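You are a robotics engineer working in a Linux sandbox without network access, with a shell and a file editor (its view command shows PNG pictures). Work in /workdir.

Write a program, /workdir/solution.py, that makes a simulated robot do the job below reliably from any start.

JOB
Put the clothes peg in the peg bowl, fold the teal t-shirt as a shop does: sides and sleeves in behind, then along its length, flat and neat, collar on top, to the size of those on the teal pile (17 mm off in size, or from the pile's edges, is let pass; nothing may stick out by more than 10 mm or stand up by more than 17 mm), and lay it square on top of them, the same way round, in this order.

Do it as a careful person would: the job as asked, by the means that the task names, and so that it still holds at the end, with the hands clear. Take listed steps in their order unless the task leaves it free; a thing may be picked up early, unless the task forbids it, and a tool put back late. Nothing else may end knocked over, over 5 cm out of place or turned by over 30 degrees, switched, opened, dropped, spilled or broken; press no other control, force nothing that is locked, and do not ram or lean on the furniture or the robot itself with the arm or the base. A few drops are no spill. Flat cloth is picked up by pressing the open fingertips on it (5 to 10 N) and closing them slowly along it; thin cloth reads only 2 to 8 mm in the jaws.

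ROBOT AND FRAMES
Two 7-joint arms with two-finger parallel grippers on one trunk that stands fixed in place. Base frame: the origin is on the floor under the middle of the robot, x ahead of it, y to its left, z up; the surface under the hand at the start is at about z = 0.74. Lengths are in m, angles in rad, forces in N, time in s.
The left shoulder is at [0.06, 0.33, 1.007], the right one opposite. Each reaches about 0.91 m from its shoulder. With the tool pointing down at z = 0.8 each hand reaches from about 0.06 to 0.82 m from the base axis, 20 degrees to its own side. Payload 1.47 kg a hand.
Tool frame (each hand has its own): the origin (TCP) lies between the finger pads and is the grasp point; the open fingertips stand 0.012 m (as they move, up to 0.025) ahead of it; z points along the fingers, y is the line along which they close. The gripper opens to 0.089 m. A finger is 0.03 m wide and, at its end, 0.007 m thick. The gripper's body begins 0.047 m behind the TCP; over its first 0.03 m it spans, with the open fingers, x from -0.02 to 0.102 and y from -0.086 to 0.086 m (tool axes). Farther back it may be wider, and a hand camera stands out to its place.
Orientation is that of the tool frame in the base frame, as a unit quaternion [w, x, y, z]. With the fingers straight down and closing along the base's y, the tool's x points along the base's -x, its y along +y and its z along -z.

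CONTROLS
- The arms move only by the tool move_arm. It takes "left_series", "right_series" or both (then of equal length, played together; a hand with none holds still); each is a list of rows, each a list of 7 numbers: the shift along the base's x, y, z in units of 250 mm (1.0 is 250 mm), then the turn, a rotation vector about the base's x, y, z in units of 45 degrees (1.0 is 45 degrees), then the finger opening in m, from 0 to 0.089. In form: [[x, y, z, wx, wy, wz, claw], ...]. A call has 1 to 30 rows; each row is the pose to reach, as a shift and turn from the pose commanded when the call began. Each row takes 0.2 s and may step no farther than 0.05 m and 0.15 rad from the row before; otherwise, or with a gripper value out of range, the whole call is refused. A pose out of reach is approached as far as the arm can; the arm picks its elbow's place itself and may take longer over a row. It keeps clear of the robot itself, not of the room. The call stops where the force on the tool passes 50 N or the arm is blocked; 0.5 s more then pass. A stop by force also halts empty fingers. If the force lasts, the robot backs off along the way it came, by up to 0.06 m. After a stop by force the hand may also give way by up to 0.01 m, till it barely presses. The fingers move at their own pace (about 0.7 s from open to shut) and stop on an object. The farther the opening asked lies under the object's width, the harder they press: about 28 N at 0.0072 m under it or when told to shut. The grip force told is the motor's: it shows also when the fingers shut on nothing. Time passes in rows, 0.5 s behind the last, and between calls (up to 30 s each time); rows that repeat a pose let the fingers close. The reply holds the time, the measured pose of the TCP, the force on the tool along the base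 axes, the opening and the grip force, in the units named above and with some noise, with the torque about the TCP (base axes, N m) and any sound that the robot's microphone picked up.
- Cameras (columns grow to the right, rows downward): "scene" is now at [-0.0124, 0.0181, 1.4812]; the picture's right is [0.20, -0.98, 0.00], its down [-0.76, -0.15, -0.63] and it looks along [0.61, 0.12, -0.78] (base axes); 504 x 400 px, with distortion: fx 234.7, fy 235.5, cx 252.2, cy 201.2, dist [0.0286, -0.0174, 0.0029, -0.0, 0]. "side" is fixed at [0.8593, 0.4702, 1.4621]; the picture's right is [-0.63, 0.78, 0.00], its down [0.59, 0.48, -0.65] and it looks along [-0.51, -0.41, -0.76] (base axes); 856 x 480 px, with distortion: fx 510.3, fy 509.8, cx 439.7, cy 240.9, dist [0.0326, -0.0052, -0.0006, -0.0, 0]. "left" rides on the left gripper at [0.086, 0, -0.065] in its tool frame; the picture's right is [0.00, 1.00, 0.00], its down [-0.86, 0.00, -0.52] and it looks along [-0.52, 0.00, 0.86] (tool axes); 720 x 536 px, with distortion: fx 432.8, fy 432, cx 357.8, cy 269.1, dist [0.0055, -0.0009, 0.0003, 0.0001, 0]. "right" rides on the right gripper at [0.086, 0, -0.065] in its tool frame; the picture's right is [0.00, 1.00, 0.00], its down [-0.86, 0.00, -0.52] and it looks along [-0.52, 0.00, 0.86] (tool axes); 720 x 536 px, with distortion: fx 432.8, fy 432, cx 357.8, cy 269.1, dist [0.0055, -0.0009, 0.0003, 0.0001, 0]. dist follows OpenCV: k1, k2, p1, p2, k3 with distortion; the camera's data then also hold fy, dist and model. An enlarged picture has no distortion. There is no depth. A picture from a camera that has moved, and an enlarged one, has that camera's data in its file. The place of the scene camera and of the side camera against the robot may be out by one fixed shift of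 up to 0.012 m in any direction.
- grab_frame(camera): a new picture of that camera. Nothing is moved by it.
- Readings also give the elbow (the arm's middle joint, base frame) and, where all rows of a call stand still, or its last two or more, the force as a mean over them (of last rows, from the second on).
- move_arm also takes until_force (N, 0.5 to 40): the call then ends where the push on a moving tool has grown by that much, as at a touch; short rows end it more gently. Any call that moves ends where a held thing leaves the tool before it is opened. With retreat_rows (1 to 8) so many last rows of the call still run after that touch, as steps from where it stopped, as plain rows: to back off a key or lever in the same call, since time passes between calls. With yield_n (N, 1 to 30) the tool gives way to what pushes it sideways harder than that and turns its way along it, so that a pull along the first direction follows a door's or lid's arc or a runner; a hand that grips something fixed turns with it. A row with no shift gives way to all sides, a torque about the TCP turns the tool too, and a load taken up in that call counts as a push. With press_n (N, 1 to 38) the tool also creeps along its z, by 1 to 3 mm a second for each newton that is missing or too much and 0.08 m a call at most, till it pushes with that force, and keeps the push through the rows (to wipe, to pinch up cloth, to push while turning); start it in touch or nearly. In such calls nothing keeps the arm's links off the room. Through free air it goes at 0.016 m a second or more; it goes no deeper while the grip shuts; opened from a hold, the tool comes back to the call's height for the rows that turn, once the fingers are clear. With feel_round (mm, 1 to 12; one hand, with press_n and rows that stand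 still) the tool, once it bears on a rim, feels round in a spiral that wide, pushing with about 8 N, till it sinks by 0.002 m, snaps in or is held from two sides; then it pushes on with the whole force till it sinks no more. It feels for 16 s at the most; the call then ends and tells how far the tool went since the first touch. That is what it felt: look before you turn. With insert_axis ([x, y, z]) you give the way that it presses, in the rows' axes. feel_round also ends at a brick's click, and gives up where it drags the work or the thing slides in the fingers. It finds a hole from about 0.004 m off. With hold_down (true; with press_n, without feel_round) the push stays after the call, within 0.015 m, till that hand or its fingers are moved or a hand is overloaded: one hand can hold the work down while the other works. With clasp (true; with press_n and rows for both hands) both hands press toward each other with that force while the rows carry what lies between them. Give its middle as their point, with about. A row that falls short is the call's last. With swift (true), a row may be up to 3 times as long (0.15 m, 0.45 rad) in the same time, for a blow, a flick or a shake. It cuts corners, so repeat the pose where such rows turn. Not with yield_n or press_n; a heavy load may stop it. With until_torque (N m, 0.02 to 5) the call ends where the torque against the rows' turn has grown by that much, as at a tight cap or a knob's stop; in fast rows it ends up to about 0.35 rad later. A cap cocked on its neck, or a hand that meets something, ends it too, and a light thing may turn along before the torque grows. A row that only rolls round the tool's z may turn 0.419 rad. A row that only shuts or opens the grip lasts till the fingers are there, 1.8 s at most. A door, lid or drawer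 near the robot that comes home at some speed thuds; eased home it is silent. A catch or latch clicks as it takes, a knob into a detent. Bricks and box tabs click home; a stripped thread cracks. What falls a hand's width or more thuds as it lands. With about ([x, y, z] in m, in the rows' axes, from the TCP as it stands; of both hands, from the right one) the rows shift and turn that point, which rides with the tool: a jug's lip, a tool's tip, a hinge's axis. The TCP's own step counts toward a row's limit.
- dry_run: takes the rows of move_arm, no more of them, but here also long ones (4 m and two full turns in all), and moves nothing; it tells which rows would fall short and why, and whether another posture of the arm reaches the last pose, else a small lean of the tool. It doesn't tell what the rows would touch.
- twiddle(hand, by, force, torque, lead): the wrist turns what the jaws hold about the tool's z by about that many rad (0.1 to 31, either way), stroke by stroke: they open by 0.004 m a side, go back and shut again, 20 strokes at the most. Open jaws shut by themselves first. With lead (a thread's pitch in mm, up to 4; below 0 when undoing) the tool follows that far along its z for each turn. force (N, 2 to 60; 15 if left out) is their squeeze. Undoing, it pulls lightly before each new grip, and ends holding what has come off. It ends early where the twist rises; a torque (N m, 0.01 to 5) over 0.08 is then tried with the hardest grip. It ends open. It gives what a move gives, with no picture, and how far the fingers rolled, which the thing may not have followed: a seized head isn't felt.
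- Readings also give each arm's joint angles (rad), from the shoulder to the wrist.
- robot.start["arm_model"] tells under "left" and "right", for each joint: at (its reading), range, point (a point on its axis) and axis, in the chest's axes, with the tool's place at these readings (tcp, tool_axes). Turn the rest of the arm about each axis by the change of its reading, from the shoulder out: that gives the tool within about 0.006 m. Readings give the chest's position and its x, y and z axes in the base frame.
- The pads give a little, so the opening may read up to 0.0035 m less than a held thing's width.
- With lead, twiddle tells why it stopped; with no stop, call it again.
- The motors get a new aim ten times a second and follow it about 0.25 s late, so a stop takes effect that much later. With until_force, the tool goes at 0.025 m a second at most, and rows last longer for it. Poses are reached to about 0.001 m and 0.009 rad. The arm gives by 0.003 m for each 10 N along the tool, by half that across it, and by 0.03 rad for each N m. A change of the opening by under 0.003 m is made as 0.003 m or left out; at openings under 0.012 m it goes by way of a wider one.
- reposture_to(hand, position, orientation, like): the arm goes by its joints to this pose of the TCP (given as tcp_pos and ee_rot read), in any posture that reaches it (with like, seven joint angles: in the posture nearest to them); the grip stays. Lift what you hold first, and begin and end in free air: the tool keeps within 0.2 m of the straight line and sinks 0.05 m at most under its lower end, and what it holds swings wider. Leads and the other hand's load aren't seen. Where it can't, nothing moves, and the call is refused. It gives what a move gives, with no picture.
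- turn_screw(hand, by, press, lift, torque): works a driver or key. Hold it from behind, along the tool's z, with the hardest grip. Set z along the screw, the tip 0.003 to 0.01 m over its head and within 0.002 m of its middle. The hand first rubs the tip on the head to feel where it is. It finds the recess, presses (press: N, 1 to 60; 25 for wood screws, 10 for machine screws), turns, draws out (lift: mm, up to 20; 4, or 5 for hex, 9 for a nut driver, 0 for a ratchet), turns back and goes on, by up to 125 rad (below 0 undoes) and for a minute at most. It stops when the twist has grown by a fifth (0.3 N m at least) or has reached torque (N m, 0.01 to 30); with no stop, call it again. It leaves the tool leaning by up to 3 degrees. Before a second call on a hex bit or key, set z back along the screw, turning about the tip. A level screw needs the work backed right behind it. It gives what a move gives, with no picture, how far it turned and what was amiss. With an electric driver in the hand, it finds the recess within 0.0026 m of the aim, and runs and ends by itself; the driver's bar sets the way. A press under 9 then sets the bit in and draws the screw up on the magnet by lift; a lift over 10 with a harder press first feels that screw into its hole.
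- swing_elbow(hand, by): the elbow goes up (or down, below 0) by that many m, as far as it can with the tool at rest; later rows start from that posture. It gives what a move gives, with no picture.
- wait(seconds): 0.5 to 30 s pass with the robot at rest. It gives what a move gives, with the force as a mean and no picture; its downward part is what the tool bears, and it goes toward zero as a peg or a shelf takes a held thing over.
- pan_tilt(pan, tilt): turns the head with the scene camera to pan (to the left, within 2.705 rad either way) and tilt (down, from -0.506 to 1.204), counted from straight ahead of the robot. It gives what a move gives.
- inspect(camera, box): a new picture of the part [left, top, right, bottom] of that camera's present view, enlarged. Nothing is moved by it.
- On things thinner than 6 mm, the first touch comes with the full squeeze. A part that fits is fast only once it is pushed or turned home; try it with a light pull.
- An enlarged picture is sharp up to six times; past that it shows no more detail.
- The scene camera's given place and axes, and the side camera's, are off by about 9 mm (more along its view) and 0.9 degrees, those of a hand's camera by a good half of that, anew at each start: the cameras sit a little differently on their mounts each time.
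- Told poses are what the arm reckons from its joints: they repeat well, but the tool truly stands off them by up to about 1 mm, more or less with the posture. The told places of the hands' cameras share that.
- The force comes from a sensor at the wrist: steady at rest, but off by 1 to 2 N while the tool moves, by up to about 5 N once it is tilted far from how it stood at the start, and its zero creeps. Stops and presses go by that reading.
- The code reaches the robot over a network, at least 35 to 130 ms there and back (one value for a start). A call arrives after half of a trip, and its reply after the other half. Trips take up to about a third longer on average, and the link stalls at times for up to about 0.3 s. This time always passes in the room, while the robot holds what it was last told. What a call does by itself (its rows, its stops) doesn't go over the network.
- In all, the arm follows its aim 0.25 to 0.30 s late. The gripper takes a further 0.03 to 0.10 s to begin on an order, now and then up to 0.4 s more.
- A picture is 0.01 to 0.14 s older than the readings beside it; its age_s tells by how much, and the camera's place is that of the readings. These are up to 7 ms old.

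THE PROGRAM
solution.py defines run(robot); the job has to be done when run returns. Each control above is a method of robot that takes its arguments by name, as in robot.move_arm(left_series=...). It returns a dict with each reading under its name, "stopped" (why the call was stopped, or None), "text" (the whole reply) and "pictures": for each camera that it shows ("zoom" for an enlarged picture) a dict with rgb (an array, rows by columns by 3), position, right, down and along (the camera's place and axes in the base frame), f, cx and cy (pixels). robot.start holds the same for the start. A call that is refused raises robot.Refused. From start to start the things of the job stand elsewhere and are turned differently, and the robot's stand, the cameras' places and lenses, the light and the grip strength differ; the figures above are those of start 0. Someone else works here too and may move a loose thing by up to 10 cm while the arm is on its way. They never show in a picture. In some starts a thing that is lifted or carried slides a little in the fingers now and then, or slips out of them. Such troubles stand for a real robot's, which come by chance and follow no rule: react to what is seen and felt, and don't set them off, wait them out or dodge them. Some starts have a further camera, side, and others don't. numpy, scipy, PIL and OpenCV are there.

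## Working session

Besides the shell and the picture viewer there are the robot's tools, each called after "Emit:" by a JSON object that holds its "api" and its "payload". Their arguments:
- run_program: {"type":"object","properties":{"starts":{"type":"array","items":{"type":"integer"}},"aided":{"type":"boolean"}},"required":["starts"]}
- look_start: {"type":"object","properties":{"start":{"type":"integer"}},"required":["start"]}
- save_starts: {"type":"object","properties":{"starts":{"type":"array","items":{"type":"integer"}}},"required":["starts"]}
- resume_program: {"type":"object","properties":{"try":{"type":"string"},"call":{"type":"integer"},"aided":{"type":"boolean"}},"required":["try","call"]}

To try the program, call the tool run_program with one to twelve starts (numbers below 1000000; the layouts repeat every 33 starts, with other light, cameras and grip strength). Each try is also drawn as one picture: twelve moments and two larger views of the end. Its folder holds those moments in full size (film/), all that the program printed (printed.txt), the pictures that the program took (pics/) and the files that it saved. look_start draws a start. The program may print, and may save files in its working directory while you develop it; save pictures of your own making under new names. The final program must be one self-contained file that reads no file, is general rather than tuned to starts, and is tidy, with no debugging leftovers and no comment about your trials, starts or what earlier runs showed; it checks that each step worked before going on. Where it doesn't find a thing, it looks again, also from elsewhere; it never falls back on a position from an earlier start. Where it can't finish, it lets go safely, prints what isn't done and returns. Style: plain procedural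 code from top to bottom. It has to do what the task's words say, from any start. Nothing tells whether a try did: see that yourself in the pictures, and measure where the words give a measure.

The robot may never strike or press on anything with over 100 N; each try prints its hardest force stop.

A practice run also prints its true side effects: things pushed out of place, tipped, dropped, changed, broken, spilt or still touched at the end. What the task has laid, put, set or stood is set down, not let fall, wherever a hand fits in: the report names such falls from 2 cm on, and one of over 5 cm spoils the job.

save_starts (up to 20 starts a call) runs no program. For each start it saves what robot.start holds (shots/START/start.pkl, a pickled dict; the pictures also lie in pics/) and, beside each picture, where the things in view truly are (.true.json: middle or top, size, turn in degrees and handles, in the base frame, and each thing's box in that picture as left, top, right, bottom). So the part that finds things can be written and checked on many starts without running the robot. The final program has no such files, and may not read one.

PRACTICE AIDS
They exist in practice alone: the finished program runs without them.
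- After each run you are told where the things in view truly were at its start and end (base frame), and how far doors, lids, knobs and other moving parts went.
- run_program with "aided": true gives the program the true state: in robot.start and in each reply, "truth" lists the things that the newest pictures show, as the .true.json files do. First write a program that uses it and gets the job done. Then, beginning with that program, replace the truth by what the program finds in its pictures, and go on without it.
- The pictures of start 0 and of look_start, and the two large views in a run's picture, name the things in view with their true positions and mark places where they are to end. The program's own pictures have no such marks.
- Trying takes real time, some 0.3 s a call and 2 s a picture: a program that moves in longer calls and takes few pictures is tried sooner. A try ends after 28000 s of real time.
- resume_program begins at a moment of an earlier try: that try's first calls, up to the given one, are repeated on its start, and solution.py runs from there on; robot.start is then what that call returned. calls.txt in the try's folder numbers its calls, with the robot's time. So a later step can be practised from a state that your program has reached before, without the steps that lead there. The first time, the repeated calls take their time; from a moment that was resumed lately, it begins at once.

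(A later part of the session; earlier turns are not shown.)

```bash
cd /workdir; cat src/c_calib.py src/d_cloth.py
```

```text
# ---------------------------------------------------------------- camera mounts

def ray_gaps(first, second, pixels1, pixels2):
    """By how much the rays through paired pixels miss each other at a likely height above the table."""
    gap, lower = (on_level(first, pixels1, height) - on_level(second, pixels2, height) for height in (0.03, 0.005))
    slope = np.column_stack([gap - lower, np.full(len(gap), 0.0003)])
    gap = np.column_stack([gap, np.zeros(len(gap))])
    return gap - slope * (np.sum(gap * slope, 1) / np.sum(slope ** 2, 1))[:, None]


def landmarks(view):
    """Distinct spots in a hand camera's picture that lie on or near the table."""
    grey = np.log(view.rgb.astype(np.float32).mean(2) + 10)
    grey = np.uint8(np.clip(128 + 250 * (grey - cv2.GaussianBlur(grey, (0, 0), 12)), 0, 255))
    spots, looks = cv2.SIFT_create(2500, contrastThreshold=0.025).detectAndCompute(grey, np.uint8(unhidden(view)))
    return np.array([spot.pt for spot in spots]), looks


def mount_error(views):
    """The shift and turn of a hand camera on its mount that make its pictures agree with each other."""
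    found, pairs = [landmarks(view) for view in views], []
    for i in range(len(views)):
        for j in range(i):
            matches = [(a.queryIdx, a.trainIdx) for a, b in cv2.BFMatcher().knnMatch(found[i][1], found[j][1], k=2)
                       if a.distance < 0.8 * b.distance]
            if matches:
                pixels = [found[k][0][index] for k, index in zip((i, j), np.transpose(matches))]
                near = length(on_level(views[i], pixels[0], 0.02) - on_level(views[j], pixels[1], 0.02)) < 0.05
                if near.any():
                    pairs.append((i, j, pixels[0][near], pixels[1][near]))
    if sum(len(pair[2]) for pair in pairs) < 30:
        return None

    def gaps(error):
        fixed = [remounted(view.camera, view.told, error) for view in views]
        return np.vstack([ray_gaps(fixed[i], fixed[j], a, b) for i, j, a, b in pairs])

    error, usual = np.zeros(6), np.repeat([0.004, 0.007], 3)
    for scale in (0.008, 0.004, 0.002, 0.001, 0.0007, 0.0007):
        weights = 1 / (1 + (length(gaps(error)) / scale) ** 2)
        error = least_squares(lambda e: np.append(gaps(e) * weights[:, None], 0.001 * e / usual), error, x_scale=usual).x
    return error if (weights > 0.5).sum() >= 20 and np.all(np.abs(error) < 4 * usual) else None


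# ---------------------------------------------------------------- seeing the shirt

def behind_pile(view, chart):
    """The cells of a map that the pile covers in this picture."""
    drop = view.place[2] - TABLE_Z
    return np.any([outside(ME.pile, chart.xy + (view.place[:2] - chart.xy) * height / drop) < 0.014
                   for height in (0, PILE_HEIGHT)], axis=0)


def shirt_in(chart, near):
    """The patch of teal cloth, with its print, that lies nearest to a spot."""
    cloth = ndimage.binary_fill_holes(closed(chart.teal | (opened(chart.white, 3) & grown(chart.teal, 4)), 1))
    cloth |= chart.white & ndimage.binary_fill_holes(closed(chart.teal, 0.03 / chart.cell))
    parts = blobs(opened(cloth, 0.003 / chart.cell), chart.cell, 0.004)
    return min(parts, key=lambda blob: np.percentile(length(chart.xy[blob] - near), 10)) if parts else None


def rough_shirt():
    """The shirt's middle as the head camera shows it."""
    for hand in HANDS:
        clear_way(hand)
    for _ in head_views():
        view = picture("scene")
        chart = plan_view(view, ME.table.frame[:2], 0.85, 0.004, 0.015)
        chart.teal &= (outside(ME.table, chart.xy) < 0.01) & (outside(ME.pile, chart.xy) > 0.035)
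        parts = blobs(opened(chart.teal, 2), chart.cell, 0.006)
        if parts:
            return chart.xy[parts[0]].mean(0)
    raise Unfinished("the shirt was not found")


def see_shirt(hand, near, yaw=None, height=0.5, thickness=0.004, whole=True):
    """A map of the shirt from as many pictures as it takes to show all of it, or None."""
    chart, spot = None, near
    for _ in range(4):
        view = look(hand, spot, yaw, height)
        new = plan_view(view, near, 0.6, 0.0015, thickness)
        new.teal &= ~behind_pile(view, new)
        new.white &= outside(ME.table, new.xy) < -0.012
        if chart is not None:
            for name in ("teal", "white", "bright", "seen"):
                setattr(new, name, np.where(chart.seen, getattr(chart, name), getattr(new, name)))
        chart = new
        chart.cloth = shirt_in(chart, near)
        if chart.cloth is None:
            return None
        cut = blobs(grown(chart.cloth, 4) & ~chart.seen, chart.cell, 0)
        if not cut or not whole:
            break
        spot = chart.xy[cut[0]].mean(0)
    chart.outline = border(chart, chart.cloth)
    chart.points = chart.xy[chart.cloth]
    return chart


def extreme(outline, heading, near=None, within=0.06):
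    """The outline's point that lies farthest along a heading, of all or of those round a spot."""
    if near is not None:
        gaps = length(outline - near)
        outline = outline[gaps < max(within, gaps.min() + 0.02)]
    depth = outline @ toward(heading)
    return outline[(depth > depth.max() - 0.002) & (length(outline - outline[depth.argmax()]) < 0.02)].mean(0)


def inward_at(shirt, tip, radius=0.04):
    return heading_of(shirt.points[length(shirt.points - tip) < radius].mean(0) - tip)


def inside_shape(half, points, margin=0.0):
    """How deep points lie inside a symmetric shape given by its left half, less a margin."""
    corners = np.array(half + [(along, -across) for along, across in half[::-1]], np.float32) * 1000
    flat = np.reshape(points, (-1, 2)) * 1000
    depth = [cv2.pointPolygonTest(corners, (float(u), float(v)), True) for u, v in flat]
    return np.reshape(depth, np.shape(points)[:-1]) / 1000 - margin


def find_hem(shirt, expected):
    """A free hem, as a square end of the right width: a frame from its middle into the shirt, or None."""
    best, hem = 0.022, None
    for heading in expected + np.arange(-20, 21, 10):
        corners = [extreme(shirt.outline, heading + 135 * side) for side in (1, -1)]
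        width = length(corners[0] - corners[1])
        frame = np.array([*np.mean(corners, 0), wrap(heading_of(corners[0] - corners[1]) - 90)])
        local = to_frame(frame, shirt.outline)
        along, across = local[local[:, 0] < 0.13].T
        misfit = np.minimum(np.abs(along), np.abs(np.abs(across) - width / 2)).mean() + 0.12 * abs(width - HEM_WIDTH)
        if misfit < best and abs(wrap(frame[2] - expected)) < 30:
            best, hem = misfit, frame
    note("hem", hem, best)
    return hem


def hem_corner(shirt, hem, side):
    return extreme(shirt.outline, hem[2] + 135 * side, to_world(hem, [0, side * HEM_WIDTH / 2]))


def unevenness(shirt, frame):
    """The area by which the cloth differs from a flat shirt in that frame; hem and sleeves may be turned in a little."""
    local, cloth = to_frame(frame, shirt.xy[::4, ::4]), shirt.cloth[::4, ::4]
    near = length(local - [0.22, 0]) < 0.42
    missing = (inside_shape(BODY_SHAPE, local[near], 0.012) > 0) & ~cloth[near] & (local[near, 0] > 0.045)
    extra = (inside_shape(SHIRT_SHAPE, local[near], -0.02) < 0) & cloth[near]
    return (missing.sum() + extra.sum()) * (4 * shirt.cell) ** 2


def true_axis(shirt, hem):
    """The frame of a flat shirt, set by the middle of its collar and by the middle between its sides."""
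    local = to_frame(hem, shirt.outline)
    low = [0.1, np.mean([edge_at(local, 1, along) - edge_at(local, -1, along) for along in (0.06, 0.1, 0.14)]) / 2]
    across = np.arange(-0.16, 0.16, 0.002)
    top = np.array([edge_at(local[:, ::-1], 1, spot, 0.002) for spot in across])
    fits = []
    for middle in np.arange(-0.07, 0.07, 0.001):
        near = np.abs(across - middle) < 0.085
        rest = top[near] - np.interp(np.abs(across[near] - middle), *NECK_SHAPE)
        line = np.polyfit(across[near] - middle, rest, 1)
        misfit = np.abs(rest - np.polyval(line, across[near] - middle)).mean()
        fits.append((misfit + 0.01 * abs(middle) + 0.012 * abs(line[0]), line[1], middle))
    misfit, *neck = min(fits)
    heading = hem[2] + heading_of(np.subtract(neck, low))
    note("neck", np.array(neck), misfit, heading - hem[2])
    return np.array([*(to_world(hem, neck) - SHIRT_SHAPE[-1][0] * toward(heading)), heading])


def edge_at(local, side, along, within=0.015):
    """How far an outline, given in a frame, stands out to one side at that place along the frame."""
    across = side * local[np.abs(local[:, 0] - along) < within, 1]
    return across.max() if len(across) else 0.0


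# ---------------------------------------------------------------- choosing places

def clearance(points):
    """How far points on the table are from the pile, the bowl and the table's edge."""
    return np.minimum(leeway(points), -outside(ME.table, points))


def best_place(footprint, reaches, headings, near=None):
    """The cost and the frame in which a footprint lies clearest and the hands get to their points with least strain.

    The footprint has rows (along, across, margin), reaches have (hand, along, across, easy distance).
    If it is to be slid there from a frame near by, the way has to be clear too.
    """
    spots = np.mgrid[0.1:0.95:0.01, -0.7:1.0:0.01].reshape(2, -1).T
    best, footprint = (np.inf, near), np.array(footprint)
    for heading in headings:
        turned = np.array([0, 0, heading])
        spans = np.array([distance(hand, spots + to_world(turned, point)) for hand, *point, _ in reaches])
        nearest = np.array([np.minimum(*(distance(hand, spots + to_world(turned, point)) for hand in HANDS))
                            for _, *point, _ in reaches])
        strain = np.maximum(spans - np.array([reach[3] for reach in reaches])[:, None], 0.28 - nearest)
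        tried, strain = spots[strain.max(0) < 0.25], strain[:, strain.max(0) < 0.25]
        if not len(tried):
            continue
        points = tried[:, None] + to_world(turned, footprint[:, :2])
        cost = np.exp(strain / 0.03).sum(0) + np.exp((footprint[:, 2] - clearance(points)).max(1) / 0.008)
        if near is not None:
            cost += 2 * length(tried - near[:2]) + 0.003 * abs(wrap(heading - near[2]))
            for part in (0.25, 0.5, 0.75):
                on_way = points + part * (near[:2] - tried[:, None])
                cost += np.exp((footprint[:, 2] - 0.03 - leeway(on_way)).max(1) / 0.006)
        if cost.min() < best[0]:
            best = cost.min(), np.array([*tried[cost.argmin()], heading])
    return best


def oblong(back, front, half, margin):
    return [(along, across, margin) for along in np.linspace(back, front, 8) for across in np.linspace(-half, half, 6)]


# ---------------------------------------------------------------- handling cloth

class Slipped(Exception):
    """The cloth is not in a hand that should hold it."""


def holds(hand):
    return ME.claw[hand] == 0 and 0.0012 < jaws(hand) < 0.02


def need_hold(*hands):
    if not all(holds(hand) for hand in hands):
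        raise Slipped


def pinch_stance(hand, spot, inward, width):
    """The closing direction nearest to the one wished, and the tool's turn, with which the hand gets at a spot.

    Both fingertips have to stand on the table, so the tool may lean only across that direction.
    """
    veer, flip, lean = np.mgrid[-90:91:10, -90:91:180, -45:61:3].reshape(3, -1)
    closing = inward + veer
    turns = down(closing + flip, lean)
    sides = [spot + toward(closing) * along + toward(closing + 90) * across
             for along in (0.04, 0.02 - width - 0.025) for across in (-0.016, 0.016)]
    cramp = np.maximum(0.008 - leeway(np.array(sides)), 0).max(0)
    backward = np.maximum(np.abs(wrap(closing + flip - bearing(hand, spot))) - 100, 0)
    cost = 3500 * (faults(hand, at(spot, 0.003), turns) + 2 * cramp) + np.abs(veer) + 0.6 * np.abs(lean) + 0.1 * backward
    return closing[cost.argmin()], turns[int(cost.argmin())]


def pinch(hand, edge, inward, bite=0.02, width=0.04, press=5, height=0.0, turn=None):
    """Set one fingertip on the cloth, that far in from its edge, and shut the other against it."""
    spot, closing = edge + 0.008 * toward(inward), inward
    if turn is None:
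        spot += toward(inward) * np.clip(0.024 - leeway(spot), 0, 0.02)
        closing, turn = pinch_stance(hand, spot, inward, width)
    tip = at(spot, height + 0.009) + level(closing) * (bite - 0.008 - width / 2)
    turn = leaned(hand, tip, turn)
    travel(hand, tip + 0.11 * UP, turn)
    if not move({hand: [pose(tip + 0.05 * UP, turn, width), pose(tip + 0.008 * UP)]}):
        return False
    if press > 3:
        move({hand: [pose(at(tip, -0.008))]}, step=0.01, until_force=3.5)
        tip = tip_of(hand)
    shutting = [pose(tip + level(closing) * (width - max(gap, 0.004)) / 2, claw=gap) for gap in np.linspace(width, 0, 5)[1:]]
    move({hand: [pose(tip)] * 3 + shutting}, press_n=press)
    return holds(hand)


def pinch_firmly(hand, edge, inward, bite=0.018, least=0.0019, **grip):
    """Pinch, and pinch again farther in till enough cloth is in the jaws."""
    for deeper in (0, 0.005, 0.012):
        if pinch(hand, edge + deeper / 2 * toward(inward), inward, bite + deeper / 2, **grip) and jaws(hand) > least:
            return
        let_go({hand: inward + 180})
    raise Slipped


def yaw_of(hand):
    """The heading of the hand's camera side, were its fingers swung straight down."""
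    axis = turn_of(hand).apply(UP)
    return heading_of((swing(heading_of(axis), -lean_of(turn_of(hand), heading_of(axis))) * turn_of(hand)).apply([1, 0, 0]))


def reaching(hand, xy, height, turn=None, claw=None):
    """A way point with the tool turned as given, or in line with the arm, and leaned as reach asks."""
    tip = at(xy, height)
    turn = leaned(hand, tip, down(bearing(hand, tip)) if turn is None else turn)
    short = max(wrist_span(hand, tip, turn) - WRIST_FAR - 0.012, 0)
    return pose(tip - short * level(bearing(hand, tip)), turn, claw)


def pair_ways(frame, span, path, turns=None):
    """Way points for both hands side by side, from rows of (along, height, tilt of the tips ahead)."""
    ways = {}
    for hand in HANDS:
        spots = [to_world(frame, [along, SIDE[hand] * span / 2]) for along, _, _ in path]
        turn = turns[hand] if turns else down(bearing(hand, spots[-1]))
        ways[hand] = [reaching(hand, spot, height, swing(frame[2], tilt) * turn)
                      for spot, (_, height, tilt) in zip(spots, path)]
    return ways


def carry_pair(frame, span, path, turns, step=0.03):
    """Carry the cloth in both hands along a path, or straight to its end if the arms stop on the way."""
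    if not move(pair_ways(frame, span, path, turns), step):
        need_hold(*HANDS)
        move(pair_ways(frame, span, path[-1:], turns), step)
    need_hold(*HANDS)


def let_go(headings, claw=0.03):
    """Open on the spot and draw the fingers off the cloth, each hand toward its heading."""
    ways = {}
    for hand, heading in headings.items():
        tip, turn, away = tip_of(hand), turn_of(hand), level(heading)
        clear = tip + 0.015 * away - 0.04 * turn.apply(UP)
        ways[hand] = [pose(point, leaned(hand, point, turn), claw) for point in
                      (tip + 0.005 * (away + UP), tip + 0.009 * (away + UP), clear, clear + 0.07 * UP)]
    move(ways, step=0.025)
```

```bash
cd /workdir; cat src/e_peg.py src/f_unfold.py
```

```text
# ---------------------------------------------------------------- survey

def head_views():
    """Turn the head to one view of the table after another."""
    pan, tilt = ME.robot.start["head pan, tilt"]
    for turn, nod in ((0, 0), (-0.35, 0), (0.35, 0), (0, 0.2)):
        command("pan_tilt", pan=float(pan + turn), tilt=float(min(tilt + nod, 1.2)))
        yield


def head_survey():
    """The table and roughly where the things on it are, as the head camera shows them."""
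    for _ in head_views():
        view = picture("scene")
        low, high = (plan_view(view, (0.7, 0.2), 1.2, 0.004, height) for height in (0.0, 0.04))
        table = find_table(low)
        bowl, patch = (None, None) if table is None else (find_bowl(high, table), find_print(high, table))
        if bowl is not None and patch is not None:
            return table, bowl, patch.mean(0)
    raise Unfinished("the table with the bowl and the pile was not found")


def calibrate(hand, spot):
    """Work out how the hand's camera sits from pictures of one spot, and return these corrected."""
    spot = spot + (SHOULDER[hand][:2] - spot) * max(0, 1 - 0.58 / distance(hand, spot))
    frame, views = np.array([*spot, bearing(hand, spot)]), []
    stands = (((0, 0.07), -65, 0.40), ((-0.13, 0), 0, 0.52), ((0, -0.07), 65, 0.40), ((0.04, 0), 0, 0.32),
              ((-0.05, 0.1), -30, 0.45), ((-0.05, -0.1), 30, 0.45))
    for offset, yaw, height in stands:
        views.append(look(hand, to_world(frame, offset), frame[2] + yaw, height))
        error = mount_error(views) if len(views) >= 4 else None
        if error is not None:
            ME.mount[hand] = error
            break
    return [remounted(hand, view.told, ME.mount.get(hand, np.zeros(6))) for view in views]


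def true_front(table, views):
    """The table, moved so that its front edge lies where the hand cameras show it."""
    points = []
    for view in views:
        chart = plan_view(view, view.place[:2], 0.5, 0.003)
        wood = opened(chart.wood, 4)
        edge = wood & grown(opened(chart.seen & ~chart.wood & (chart.green < 0.3), 6), 2)
        local = to_frame(table.frame, chart.xy[edge])
        points.append(local[np.abs(local[:, 0] + table.size[0] / 2) < 0.04])
    along, across = np.vstack(points).T
    if len(along) < 100:
        return table
    offset, slope = least_squares(lambda line: np.append(line[0] + line[1] * across - along, 0.1 * line[1]),
                                  [np.median(along), 0], loss="cauchy", f_scale=0.003).x
    front = np.array([*to_world(table.frame, [offset, 0]), table.frame[2] - np.degrees(slope)])
    return box([*to_world(front, [table.size[0] / 2, 0]), front[2]], table.size)


def nearer_hand(*points):
    return min(HANDS, key=lambda hand: max(max(distance(hand, p), 1.0 - distance(hand, p) * 1.2) for p in points))


def square_up(outline, heading):
    """The box round an oblong outline, turned to lie along its two long sides."""
    area = smallest_box(outline, heading)
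    local = to_frame(area.frame, outline)
    sides = [local[(np.abs(local[:, 0]) < 0.33 * area.size[0]) & (side * local[:, 1] > 0)] for side in (1, -1)]
    frame = area.frame + [0, 0, np.degrees(np.mean([np.polyfit(*side.T, 1)[0] for side in sides]))]
    local = to_frame(frame, outline)
    return box([*to_world(frame, (local.max(0) + local.min(0)) / 2), frame[2]], np.ptp(local, axis=0))


def measure_pile(near):
    """The top shirt of the pile as a box, headed from its print toward its collar."""
    for attempt in range(5):
        hand = nearer_hand(near)
        view = look(hand, near, None, 0.40 + 0.02 * attempt)
        chart = plan_view(view, near, 0.35, 0.001, PILE_HEIGHT - 0.008)
        patch = find_print(chart, box([*near, 0], [0.5, 0.5]))
        if patch is None:
            near = head_survey()[2]
            continue
        spot = patch.mean(0)
        axis = np.linalg.eigh(np.cov(patch.T))[1][:, 1]
        guess = max((box([*(spot + 0.072 * way), heading_of(way)], [0.22, 0.18]) for way in (axis, -axis)),
                    key=lambda area: chart.teal[outside(area, chart.xy) < 0].mean())
        cloth = opened(closed(chart.teal | chart.white, 2) & (outside(guess, chart.xy) < 0.016), 7)
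        pile = square_up(border(chart, blobs(cloth, chart.cell, 0)[0]), guess.frame[2])
        if length(pile.frame[:2] - near) < 0.035 and chart.seen[outside(pile, chart.xy) < 0.004].all():
            return pile
        near = pile.frame[:2]
    raise Unfinished("the pile could not be measured")


def survey():
    for hand in HANDS:
        park(hand)
    table, ME.bowl, patch = head_survey()
    views = calibrate("right", (patch + ME.bowl) / 2)
    park("right")
    views += calibrate("left", patch + [0, 0.12])
    park("left")
    ME.table = true_front(table, views)
    ME.pile = measure_pile(patch + 0.07 * toward(table.frame[2]))


# ---------------------------------------------------------------- the peg

def clear_way(hand):
    """Park the other hand unless it stands parked."""
    if length(tip_of(other(hand))[:2] - parking(other(hand))) > 0.03:
        park(other(hand))


def spot_bowl(hand):
    """Look at the bowl from above, note its place, and tell whether the peg lies in it."""
    for _ in range(3):
        view = look(hand, ME.bowl - 0.03 * toward(bearing(hand, ME.bowl)), None, 0.38)
        middle = find_bowl(plan_view(view, ME.bowl, 0.25, 0.0015, BOWL_HEIGHT), ME.table)
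        if middle is not None:
            ME.bowl = middle
            chart = plan_view(view, middle, 0.06, 0.001, 0.012)
            inside = length(chart.xy - middle) < 0.044
            wooden = inside & (chart.blue < np.percentile(chart.blue[inside], 70) - 0.3)
            return bool(blobs(closed(wooden, 3), chart.cell, 0.0003))
        park(hand)
        ME.bowl = head_survey()[1]
    raise Unfinished("the bowl was not found")


def spot_peg(misses):
    """Where the peg lies: from the head camera, or from the hands' cameras once that has misled or shows none."""
    for hand in HANDS:
        clear_way(hand)
    peg = None
    if len(misses) % 2 == 0:
        peg = find_peg(plan_view(picture("scene"), ME.table.frame[:2], 0.85, 0.003, 0.006), ME.table, ME.bowl, misses)
    for hand, spot in (("right", (0.42, -0.05)), ("left", (0.42, 0.3)), ("right", (0.5, -0.45)), ("left", (0.5, 0.65))):
        if peg is None:
            clear_way(hand)
            peg = find_peg(plan_view(look(hand, np.array(spot)), spot, 0.45, 0.002, 0.006), ME.table, ME.bowl, misses)
    return peg


def pick_peg(hand, peg, misses):
    """Take the peg across its middle, looking at it once more from close above."""
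    for _ in range(4):
        spot = peg.frame[:2]
        turn = leaned(hand, at(spot, 0.003), down(easy_yaw(hand, spot, peg.frame[2])))
        travel(hand, at(spot, 0.13), turn)
        peg = find_peg(plan_view(picture(hand), spot, 0.16, 0.001, 0.008), ME.table, ME.bowl)
        if peg is None:
            misses.append(spot)
            return False
        if length(peg.frame[:2] - spot) < 0.03:
            break
    spot = peg.frame[:2]
    turn = leaned(hand, at(spot, 0.003), down(easy_yaw(hand, spot, peg.frame[2])))
    move({hand: [pose(at(spot, 0.08), turn, 0.036), pose(at(spot, 0.03))]})
    move({hand: [pose(at(spot, 0.0035))]}, step=0.015, until_force=6)
    if tip_of(hand)[2] < TABLE_Z + 0.008:
        move({hand: [pose(claw=0.0)]})
    move({hand: [pose(at(spot, 0.085))]})
    return ME.claw[hand] == 0 and 0.008 < jaws(hand) < 0.024


def set_in_bowl(hand):
    """Carry the held peg over the bowl, lower it till it touches and let go."""
    for _ in range(3):
        spot = ME.bowl
        turn = leaned(hand, at(spot, 0.005), down(bearing(hand, spot)))
        move({hand: [pose(at(spot, 0.085), turn)]})
        middle = find_bowl(plan_view(picture(hand), spot, 0.2, 0.0015, BOWL_HEIGHT), ME.table)
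        ME.bowl = middle if middle is not None else head_survey()[1]
        if length(ME.bowl - spot) < 0.02:
            break
    if jaws(hand) > 0.008:
        move({hand: [pose(at(ME.bowl, 0.085)), pose(at(ME.bowl, 0.055))]})
        move({hand: [pose(at(ME.bowl, 0.003))]}, step=0.02, until_force=3)
        move({hand: [pose(claw=0.028)]})
        move({hand: [pose(at(ME.bowl, 0.13))]})


def stow_peg():
    misses = []
    for _ in range(8):
        peg = spot_peg(misses)
        misses = [] if peg is None else misses
        hand = nearer_hand(ME.bowl, ME.bowl if peg is None else peg.frame[:2])
        clear_way(hand)
        if spot_bowl(hand):
            return
        if peg is not None and pick_peg(hand, peg, misses):
            set_in_bowl(hand)
            if spot_bowl(hand):
                return
        if ME.claw[hand] < OPEN:
            move({hand: [pose(claw=OPEN)]})
        park(hand)
    raise Unfinished("the peg is not in the bowl")


# ---------------------------------------------------------------- spreading the shirt

def find_shirt():
    """Look for the shirt wherever it lies, and map it from above."""
    for _ in range(3):
        middle = rough_shirt()
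        shirt = see_shirt("left" if distance("left", middle) < 0.8 else nearer_hand(middle), middle)
        if shirt is not None:
            return shirt
    raise Unfinished("the shirt was not found")


def shows_print(shirt, hem):
    chest = outside(box([*to_world(hem, [0.22, 0]), hem[2]], [0.2, 0.2]), shirt.xy) < 0
    return opened(shirt.white & chest & ~grown(~shirt.cloth, 6), 2).sum() * shirt.cell ** 2 > 0.001


def take_tips(tips, inwards, **grip):
    """Pinch a tip of the shirt with each hand; gives their yaws, counted from the way in which the pair faces."""
    order = sorted(HANDS, key=lambda hand: -tips[hand][0])
    clear_way(order[0])
    for hand in order:
        pinch_firmly(hand, tips[hand], inwards[hand], **grip)
    return {hand: yaw_of(hand) - heading_of(tips["left"] - tips["right"]) + 90 for hand in HANDS}


def pull_taut(frame, spans, turns, hang):
    """Draw the hands apart till the cloth between them pulls; gives the span at which it just does."""
    pulls = []
    for span in spans:
        move(pair_ways(frame, span, hang, turns))
        pulls.append((force_on("right") - force_on("left"))[:2] @ toward(frame[2] + 90))
        if pulls[-1] > np.median(pulls[:-1] or pulls) + 1.3:
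            return span - 0.005
    return spans[-1]


def lay_down(place, spans, depth, yaws):
    """Hang the shirt from both hands, lay it toward the robot and let go, the hands either side of a place."""
    hang, turns = [(0.6 * depth, depth + 0.05, 20)], {hand: down(place[2] + yaws[hand]) for hand in HANDS}
    move({hand: [reaching(hand, tip_of(hand), 0.2, turn_of(hand))] for hand in HANDS})
    carry_pair(place, spans[0], [(0.5 * depth, 0.8 * depth, 10)] + hang, turns, 0.042)
    span = pull_taut(place, spans, turns, hang)
    move(pair_ways(place, span, [(depth - 0.01, depth + 0.03, 30)], turns), step=0.03)
    command("wait", seconds=0.6)
    path = [(depth - 0.025, depth - 0.01, 30), (0.8 * depth, 0.82 * depth, 30),
            (0.49 * depth, 0.47 * depth, 30), (0.10, 0.08, 35), (0.04, 0.025, 35), (0, 0.008, 35)]
    carry_pair(place, span, path, turns, 0.035)
    let_go({hand: place[2] + 140 * SIDE[hand] for hand in HANDS})


def lay_place(footprint, half, depth, pinches, headings):
    """At what cost and where to lay the shirt down, given the places at which the hands are to pinch it next."""
    reaches = [(hand, along, SIDE[hand] * half, easy) for hand in HANDS for along, easy in ((0, 0.68), (depth, 0.83))]
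    return best_place(footprint, reaches + [(*point, 0.68 + 0.05 * (depth > 0.4)) for point in pinches], headings)


def flat_place(step=4):
    sleeves = [(along, side * across, 0) for side in (1, -1) for along, across in ((0.33, 0.235), (0.24, 0.2), (0.39, 0.2))]
    pinches = [(hand, 0.33, 0.1 * SIDE[hand]) for hand in HANDS]
    return lay_place(oblong(-0.01, 0.44, 0.16, 0.018) + sleeves, 0.145, 0.45, pinches, np.arange(-36, 37, step))


def trail(hand, side):
    """Lift the cloth that a hand holds and trail it along the table toward one side; gives that lane."""
    ahead = HANDS[side < 0]
    reaches = [(other(ahead), 0, 0, 0.6), (hand, 0, 0, 0.72), (hand, 0.48, 0, 0.7), (ahead, 0.48, 0, 0.6)]
    _, lane = best_place(oblong(-0.02, 0.4, 0.09, 0.03) + oblong(0.4, 0.5, 0.03, 0.05), reaches, side * np.arange(45, 136, 15))
    tip = tip_of(hand)
    middle = (tip[:2] + to_world(lane, [0.1, 0])) / 2
    move({hand: [reaching(hand, spot, max(height, tip[2] - TABLE_Z), down(yaw_of(hand))) for spot, height in
                 ((tip, 0.1), (middle, 0.35), (middle, 0.55), (to_world(lane, [-0.03, 0]), 0.56))]})
    need_hold(hand)
    move({hand: [reaching(hand, to_world(lane, [along, 0]), height)
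                 for along, height in ((-0.01, 0.5), (0.1, 0.39), (0.3, 0.18), (0.43, 0.05), (0.48, 0.012))]}, step=0.035)
    let_go({hand: lane[2]})
    return lane


def string_out(shirt, heading):
    """Take the shirt by the tip that lies toward a heading, and trail it to the right."""
    tip = extreme(shirt.outline, heading)
    hand = "left" if distance("left", tip) < 0.84 else nearer_hand(tip)
    clear_way(hand)
    pinch_firmly(hand, tip, inward_at(shirt, tip), 0.022, height=0.012)
    return trail(hand, -1)


def lay_by_ends(shirt, tips):
    """Lay the shirt down by two far ends; where these are its sleeves, its hem comes to lie free at the far side."""
    yaws = take_tips(tips, {hand: inward_at(shirt, tips[hand], 0.035) for hand in HANDS}, height=0.01)
    cloth = oblong(0.03, 0.31, 0.165, 0.025) + oblong(0.27, 0.31, 0.165, 0.06)
    _, place = lay_place(cloth + oblong(0.045, 0.12, 0.25, 0.04), 0.22, 0.32,
                         [(hand, 0.3, 0.15 * SIDE[hand]) for hand in HANDS], np.arange(-50, 51, 10))
    lay_down(place, np.arange(0.36, 0.53, 0.015), 0.32, yaws)
    return place


def lay_by_hem(hem, corners, place):
    slants = {hand: wrap(heading_of(corners[other(hand)] - corners[hand]) - hem[2]) / 2 for hand in HANDS}
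    yaws = take_tips(corners, {hand: hem[2] + slants[hand] for hand in HANDS}, bite=0.016)
    lay_down(place, np.arange(0.255, 0.315, 0.01), 0.45, yaws)


def uncrossed(first, second):
    """Two tips shared out to the hands, or None where the arms would not reach them side by side."""
    tips = dict(zip(HANDS, sorted((first, second), key=lambda tip: -tip[1])))
    handy = abs(heading_of(tips["left"] - tips["right"]) - 90) < 68
    return tips if handy and all(distance(hand, tips[hand]) < 0.87 for hand in HANDS) else None


def farthest_tips(shirt, laid):
    """Of a shirt that was laid by its ends: the tip that hung lowest, and the end that is farther from it."""
    deep = extreme(shirt.outline, laid[2])
    return deep, max((extreme(shirt.outline, laid[2] + 110 * side) for side in (1, -1)), key=lambda end: length(end - deep))


def spread_shirt():
    """Work on the shirt till it lies flat on its face, hem toward the robot; gives its map and frame.

    The heap is strung out, laid by its two ends till the hem lies free, and then laid by the hem.
    """
    place, step, laid, repeats, heaps = flat_place()[1], None, None, 0, 0
    for _ in range(ROUNDS):
        shirt, last, tips = find_shirt(), step, None
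        hem = find_hem(shirt, place[2] if last == "hem" else laid[2] + 180) if last in ("hem", "ends") else None
        spread = last == "hem" and hem is not None
        face_up = spread and shows_print(shirt, hem)
        frame = true_axis(shirt, hem) if spread else None
        note("spread", last, repeats, face_up, None if frame is None else unevenness(shirt, frame))
        if last == "string":
            step, tips = "ends", uncrossed(extreme(shirt.outline, laid[2]), extreme(shirt.outline, laid[2] + 180))
        elif spread and not face_up and unevenness(shirt, frame) < 0.002:
            return shirt, frame
        elif hem is not None and not face_up:
            step, tips = "hem", uncrossed(hem_corner(shirt, hem, 1), hem_corner(shirt, hem, -1))
        elif last == "ends":
            step, tips = "ends", uncrossed(*farthest_tips(shirt, laid))
        repeats = repeats + 1 if step == last else 1
        try:
            if tips is None or repeats > 3:
                heaps = 0 if spread else heaps + 1
                heading = hem[2] + (75 if face_up else -75) if spread else -40 + 137 * max(heaps - 2, 0)
                step, laid = "string", string_out(shirt, heading)
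            elif step == "ends":
                laid = lay_by_ends(shirt, tips)
            else:
                lay_by_hem(hem, tips, place)
        except Slipped:
            laid = set_down()
            step = None if laid is None else "string"
    raise Unfinished("the shirt could not be spread flat")


def set_down():
    """After a slip, trail what a hand still holds toward its own side; gives that lane, if any."""
    keeper = next((hand for hand in HANDS if holds(hand)), None)
    for hand in HANDS:
        if hand != keeper:
            let_go({hand: 90 * SIDE[hand]}, 0.05)
            park(hand)
    try:
        return None if keeper is None else trail(keeper, SIDE[keeper])
    except Slipped:
        return set_down()
```

```bash
cd /workdir; cat src/g_fold.py src/h_pile.py
```

```text
# ---------------------------------------------------------------- folding

def fold_over(frame, side, edge, goal):
    """Pinch an edge of the cloth, carry it over in an arc and set it down at a goal; both are given in the frame."""
    edge, goal = to_world(frame, [edge, goal])
    way = frame[2] - 90 * side
    spots = edge + np.arange(0, 0.061, 0.004)[:, None] * toward(way)
    spot = spots[np.minimum(clearance(spots), 0.018).argmax()]
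    hand = nearer_hand(spot, goal)
    clear_way(hand)
    pinch_firmly(hand, spot, way, 0.02, 0.0014)
    start, turn = tip_of(hand)[:2], down(yaw_of(hand))
    goal = goal - toward(way) * np.clip((start - edge) @ toward(way) - 0.017, -0.01, 0.06)
    arc = [reaching(hand, start + (goal - start) * (part + (1 - np.cos(np.pi * part)) / 2) / 2,
                    0.45 * length(goal - start) * np.sin(np.pi * part) + 0.022 * part, swing(way, -35 * part) * turn)
           for part in np.arange(1, 7) / 6]
    move({hand: arc}, step=0.03)
    let_go({hand: way}, 0.026)


def see_in_frame(frame):
    """The shirt's outline in a frame of its own, from the hand that gets over it best."""
    middle = to_world(frame, [0.22, 0])
    hand = nearer_hand(middle)
    clear_way(hand)
    shirt = see_shirt(hand, middle, None, 0.5, 0.008)
    if shirt is None:
        raise Slipped
    return to_frame(frame, shirt.outline)


def fold_side(frame, flat, side, widen):
    """Fold one side in by the corner of its hem, and then by its sleeve; gives the outline that is left."""
    hem = flat[side * flat[:, 1] > 0.11, 0].min()
    corner = np.array([hem + 0.014, side * edge_at(flat, side, hem + 0.03)])
    fold_over(frame, side, corner, [hem + 0.006, side * (2 * (HEM_HALF_WIDTH + widen[0]) + 0.022) - corner[1]])
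    spread = np.clip((edge_at(flat, side, 0.31, 0.03) - 0.2) / 0.03, 0, 1)
    tip = extreme(flat[(flat[:, 0] > 0.28) & (flat[:, 0] < 0.33 - 0.015 * spread)], 90 * side)
    outline, neck = see_in_frame(frame), [0.43, 0.05 * side]
    sleeve = outline[(outline[:, 0] > 0.15) & (side * outline[:, 1] > 0.08)]
    moved = sleeve[np.argmin(np.abs(length(sleeve - neck) - length(tip - neck)) + 0.15 * length(sleeve - tip))]
    slack = 0.013 + 0.014 * spread
    fold_over(frame, side, moved, [tip[0] + 0.008 * spread, side * (2 * (HALF_WIDTH + widen[1]) + slack) - tip[1]])
    outline = see_in_frame(frame)
    note("side", side, tip, widen, np.array([edge_at(outline, side, along) for along in (0.04, 0.1, 0.17, 0.24, 0.31, 0.38)]))
    return outline


def measure(expected, thickness=0.012):
    """The folded shirt on the table as a box, headed like the box that is expected."""
    hand = nearer_hand(expected.frame[:2])
    clear_way(hand)
    shirt = see_shirt(hand, expected.frame[:2], None, 0.28 + expected.size[0] / 2, thickness)
    if shirt is None:
        raise Slipped
    found = square_up(shirt.outline, expected.frame[2])
    found.fill = len(shirt.points) * shirt.cell ** 2 / found.size.prod()
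    found.outline = shirt.outline
    note("box", found.frame, found.size, found.fill)
    return found


def slide(folded, goal):
    """Rest the open fingers on the middle of the folded shirt, and shift and turn it to a frame."""
    start = folded.frame
    hand = nearer_hand(start[:2], goal[:2])
    clear_way(hand)
    angle = 1.06 * (goal[2] - start[2])
    yaw = (easy_yaw(hand, goal, goal[2] + 90) if folded.size[0] > 0.3 else bearing(hand, goal)) - angle / 2
    turn = leaned(hand, at(max(start, goal, key=lambda frame: distance(hand, frame)), 0.02), down(yaw))
    travel(hand, at(start, 0.13), turn)
    move({hand: [pose(at(start, 0.05), turn, 0.085)]})
    move({hand: [pose(at(start, -0.01))]}, step=0.01, until_force=2.5)
    tip = at(goal, tip_of(hand)[2] - TABLE_Z)
    move({hand: [pose(tip)] + [pose(tip, leaned(hand, tip, down(yaw + angle * part))) for part in (0.5, 1)]}, step=0.012)
    lift_off(hand)


def lift_off(hand):
    """Raise a hand that has pressed on something; the arm may stop once as the load goes."""
    goal = reaching(hand, tip_of(hand), tip_of(hand)[2] - TABLE_Z + 0.09, turn_of(hand))
    if not move({hand: [goal]}):
        move({hand: [goal]})


def bring_to(folded, goal, slides):
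    """Slide the folded shirt to a frame on the table; gives its box there."""
    for _ in range(slides):
        if length(goal[:2] - folded.frame[:2]) < 0.025 and abs(goal[2] - folded.frame[2]) < 12:
            break
        slide(folded, goal)
        folded = measure(box(goal, folded.size), 0.012 if folded.size[0] > 0.3 else 0.018)
    return folded


def side_by_side(heading, across=None):
    """Turns for two hands that work close together: jaws closing along a heading, wrists leaning apart.

    Their cameras face outward, but for a hand that reaches far across and so has to lean low.
    """
    return {hand: down(heading - 90 * SIDE[hand], 28) if hand == across else down(heading + 90 * SIDE[hand], -15)
            for hand in HANDS}


def pinch_both(folded, end, span, turns, **grip):
    """Pinch the folded shirt with both hands, either side of a frame that stands at one of its ends."""
    clear_way("right")
    local, outward = to_frame(end, folded.outline), np.sign(-to_frame(end, folded.frame)[0])
    for hand in HANDS[::-1]:
        across = SIDE[hand] * span / 2
        along = outward * (edge_at(local[:, ::-1] + [0, 0.1 * outward], outward, across, 0.005) - 0.1)
        pinch_firmly(hand, to_world(end, [along, across]), folded.frame[2], press=7, turn=turns[hand], **grip)


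def fold_length(strip):
    """Carry the hem over to the collar with both hands; gives the packet's box, headed toward the collar."""
    half, span = strip.size[0] / 2, 0.084
    reaches = [(hand, along, SIDE[hand] * 0.05, easy) for hand in HANDS for along, easy in ((-half, 0.66), (half - 0.02, 0.8))]
    strip = bring_to(strip, best_place(oblong(-half, half, 0.09, 0.02), reaches, [strip.frame[2]], strip.frame)[1], 1)
    local, half = to_frame(strip.frame, strip.outline), strip.size[0] / 2
    middles = [(edge_at(local, 1, along, 0.02) - edge_at(local, -1, along, 0.02)) / 2 for along in (0.05 - half, half - 0.07)]
    start, finish = to_world(strip.frame, [[-half, middles[0]], [half, middles[1]]])
    hem = np.array([*start, heading_of(finish - start)])
    end = 2 * (strip.size[0] - TOP_LENGTH) - 0.03
    far = max(HANDS, key=lambda hand: distance(hand, to_world(hem, [end, 0])))
    turns = side_by_side(hem[2], far if distance(far, to_world(hem, [end, 0.05 * SIDE[far]])) > 0.76 else None)
    pinch_both(strip, hem, span, turns, bite=0.028, least=0.0022, width=0.05, height=0.012)
    arc = [(0.02 + (end - 0.02) * (part + (1 - np.cos(np.pi * part)) / 2) / 2,
            0.275 * end * np.sin(np.pi * part) + 0.035 * part, -20 * part) for part in np.arange(1, 9) / 8]
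    carry_pair(hem, span, arc, turns)
    let_go({hand: hem[2] for hand in HANDS}, 0.035)
    return measure(box([*to_world(hem, [0.75 * strip.size[0], 0]), hem[2]], [0.22, 0.18]), 0.018)


def fold_shirt(shirt, frame):
    """Fold the side with the less spread sleeve in first; the other side makes up for what its width is off."""
    flat = to_frame(frame, shirt.outline)
    first = min((1, -1), key=lambda side: edge_at(flat, side, 0.31, 0.03))
    outline = fold_side(frame, flat, first, np.zeros(2))
    lacks = [HEM_HALF_WIDTH - edge_at(outline, first, 0.06), HALF_WIDTH - edge_at(outline, first, 0.33, 0.04)]
    fold_side(frame, outline, -first, np.clip(lacks, -0.012, 0.012))
    return fold_length(measure(box([*to_world(frame, [0.22, 0]), frame[2]], [0.44, 0.18])))


def turn_round(packet):
    """Slide the packet to where both hands reach it, and turn it till its collar points at the robot."""
    ring = [(*(0.15 * toward(heading)), 0.005) for heading in range(0, 360, 20)]
    reaches = [(hand, 0.1, SIDE[hand] * 0.06, 0.64) for hand in HANDS]
    _, place = best_place(ring, reaches, np.arange(-30, 31, 10), packet.frame)
    return bring_to(packet, place + [0, 0, 180 if packet.frame[2] > place[2] else -180], 3)


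# ---------------------------------------------------------------- shifting the pile

def push_spots(start, goal):
    """The side toward which the pile goes from one frame to another, and the fingers' way along its other side."""
    side = np.sign(to_frame(start, goal)[1])
    stops = ((start, 0.045), (start, 0.012), (goal, 0.005), (goal, 0.04))
    return side, [np.array([*to_world(frame, [0, -side * (ME.pile.size[1] / 2 + gap)]), frame[2]]) for frame, gap in stops]


def can_push(start, goal, cloth):
    """Whether the pile gets there and back with a hand at its side, touching neither the bowl nor the cloth."""
    for part in (0.25, 0.5, 0.75, 1):
        area = box(start + part * (goal - start), ME.pile.size)
        corners = to_world(area.frame, np.array(list(product((-0.5, 0.5), repeat=2))) * area.size)
        if (outside(area, ME.bowl) < BOWL_RADIUS + 0.02 or outside(area, cloth).min() < 0.03
                or outside(ME.table, corners).max() > -0.015):
            return False
    there, back = (np.array(push_spots(*ends)[1])[:, :2] for ends in ((start, goal), (goal, start)))
    reached = all(any(0.3 < distance(hand, spots).min() and distance(hand, spots).max() < 0.755 for hand in HANDS)
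                  for spots in (there, back))
    return (reached and length(np.vstack([there, back]) - ME.bowl).min() > BOWL_RADIUS + 0.06
            and length(cloth - there[0]).min() > 0.06)


def push_pile(goal):
    """Push the pile to a frame by the side of its lowest shirt, so that what lies on that one rides along."""
    side, spots = push_spots(ME.pile.frame, goal)
    hand = nearer_hand(*(spot[:2] for spot in spots))
    clear_way(hand)
    way = [reaching(hand, spot, 0, swing(spot[2] + 90 * side, 15) * down(spot[2] - 90 * side), 0.08) for spot in spots]
    for tip, turn, _ in way:
        tip[2] += 0.004 - turn.apply([(x, y, 0.012 - TIP) for x in (-0.01, 0.01) for y in (-0.045, 0.045)])[:, 2].min()
    travel(hand, way[0][0] + 0.13 * UP, way[0][1])
    move({hand: way[:1]}, step=0.03)
    for stop in way[1:]:
        move({hand: [stop]}, step=0.015)
    lift_off(hand)
    ME.pile.frame = measure_pile(goal[:2]).frame
    note("pushed", goal, ME.pile.frame)


def shift_pile(cost, cloth, steers):
    """Push the pile sideways, on a straight or a bent way, if that lowers a cost by more than the trouble."""
    start = ME.pile.frame
    goals = [(frame, 0) for frame in ME.stood[-1:] + [start]]
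    for side, veer, steer, span in product((1, -1), (-14, 0, 14), steers, np.arange(0.04, 0.5, 0.04)):
        turn = np.clip(steer * span, -25, 25)
        goals.append((start + [*(span * toward(start[2] + 90 * side + veer + turn / 2)), turn], 1 + 2 * span + abs(veer) / 100))
    costs = []
    for goal, trouble in goals:
        ME.pile.frame = goal
        costs.append(cost() + trouble if goal is start or can_push(start, goal, cloth) else np.inf)
    ME.pile.frame, (goal, trouble) = start, goals[int(np.argmin(costs))]
    note("shift", start, goal, costs[len(ME.stood[-1:])], min(costs))
    if goal is not start:
        ME.stood = ME.stood + [start] if trouble else ME.stood[:-1]
        push_pile(goal)


def room_cost():
    return 1.3 * np.log(flat_place(18)[0])


def reach_cost():
    """How hard it is to hold the packet over the pile's far edge with both hands."""
    spans = [distance(hand, to_world(ME.pile.frame, [0.12, 0.062 * SIDE[hand]])) for hand in HANDS]
    return np.exp((max(spans) - 0.87) / 0.03) + 0.5 * len(ME.stood) * 0


def put_pile_back():
    while ME.stood:
        push_pile(ME.stood.pop())


# ---------------------------------------------------------------- onto the pile

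def lay_on_pile(packet):
    """Lift the packet by its fold with both hands and lay it over, face up, on the pile."""
    span = 0.124
    fold = np.array([*to_world(packet.frame, [-packet.size[0] / 2, 0]), wrap(packet.frame[2] + 180)])
    pinch_both(packet, fold, span, side_by_side(fold[2]), bite=0.03, least=0.0028, width=0.055, height=0.03)
    carry_pair(fold, span, [(-0.03, 0.06, 0), (-0.1, 0.18, 0), (-0.16, 0.31, 0)], side_by_side(fold[2]))
    near = np.array([*to_world(ME.pile.frame, [-ME.pile.size[0] / 2, 0]), ME.pile.frame[2]])
    turns = side_by_side(near[2])
    carry_pair(near, span, [(0.228, PILE_HEIGHT + 0.27, 0)], turns)
    command("wait", seconds=0.6)
    path = [(0.228, 0.224, 0), (0.19, 0.19, 10), (0.123, 0.14, 20), (0.065, 0.081, 30), (0.03, 0.035, 35), (0.015, 0.018, 35)]
    carry_pair(near, span, [(along, PILE_HEIGHT + height, tilt) for along, height, tilt in path], turns, 0.025)
    let_go({hand: near[2] + 180 for hand in HANDS}, 0.035)


def pat():
    """Press the shirt on the pile flat with the fingertips, spot by spot."""
    hand = nearer_hand(ME.pile.frame[:2])
    clear_way(hand)
    turn = down(easy_yaw(hand, ME.pile.frame, ME.pile.frame[2]))
    travel(hand, *reaching(hand, ME.pile.frame, PILE_HEIGHT + 0.1, turn)[:2])
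    for across, along in product((-0.054, 0.054, 0), (0.05, 0.01, -0.03, -0.07)):
        spot = to_world(ME.pile.frame, [along, across])
        high, near, low = (reaching(hand, spot, PILE_HEIGHT + height, turn, 0.03) for height in (0.052, 0.03, 0.005))
        move({hand: [high, near]})
        move({hand: [low]}, step=0.01, until_force=10)
        move({hand: [high]})


def pile_edges():
    """Frames in the middle of the pile's left, right, near and far edge, headed outward, and half their lengths."""
    edges = []
    for heading in (90, -90, 180, 0):
        middle = to_world(ME.pile.frame, toward(heading) * ME.pile.size / 2)
        edges.append((np.array([*middle, ME.pile.frame[2] + heading]), ME.pile.size[int(heading % 180 == 0)] / 2))
    return edges


def overhangs():
    """For each edge of the pile, seen from right above it: rows of (how far cloth stands out, place along the edge)."""
    hand, found = nearer_hand(ME.pile.frame[:2]), []
    clear_way(hand)
    for edge, half in pile_edges():
        chart = plan_view(look(hand, to_world(edge, [-0.02, 0]), None, 0.38), ME.pile.frame[:2], 0.22, 0.001, PILE_HEIGHT + 0.01)
        cloth = shirt_in(chart, ME.pile.frame[:2])
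        local = to_frame(edge, border(chart, cloth))[:, ::-1]
        places = np.arange(0.02 - half, half, 0.005)
        found.append(np.array([(edge_at(local + [0, 0.05], 1, place, 0.004) - 0.05, place) for place in places]))
    note("over", *(np.array([part[:, 0].max() for part in np.array_split(rows, 5)]) for rows in found))
    return found


def tuck_in(edge, rows):
    """Nudge the cloth back with the shut fingers wherever it stands out over an edge of the pile."""
    hand = nearer_hand(ME.pile.frame[:2])
    turn = down(easy_yaw(hand, edge, edge[2] + 90))
    travel(hand, *reaching(hand, edge, PILE_HEIGHT + 0.1, turn)[:2])
    while len(rows) and rows[:, 0].max() > 0.005:
        out, place = rows[rows[:, 0].argmax()]
        rows = rows[np.abs(rows[:, 1] - place) > 0.027]
        start = max(out, 0.01) + 0.02
        low = 0.008 if length(to_world(edge, [start, place]) - ME.bowl) < BOWL_RADIUS + 0.025 else -0.01
        way = [(start, 0.06), (start, low), (0.015, low + 0.002), (0.009, 0.006), (-0.002, 0.007), (0.012, 0.009), (0.015, 0.06)]
        move({hand: [reaching(hand, to_world(edge, [along, place]), PILE_HEIGHT + height, turn, 0.0) for along, height in way]},
             step=0.02)
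```

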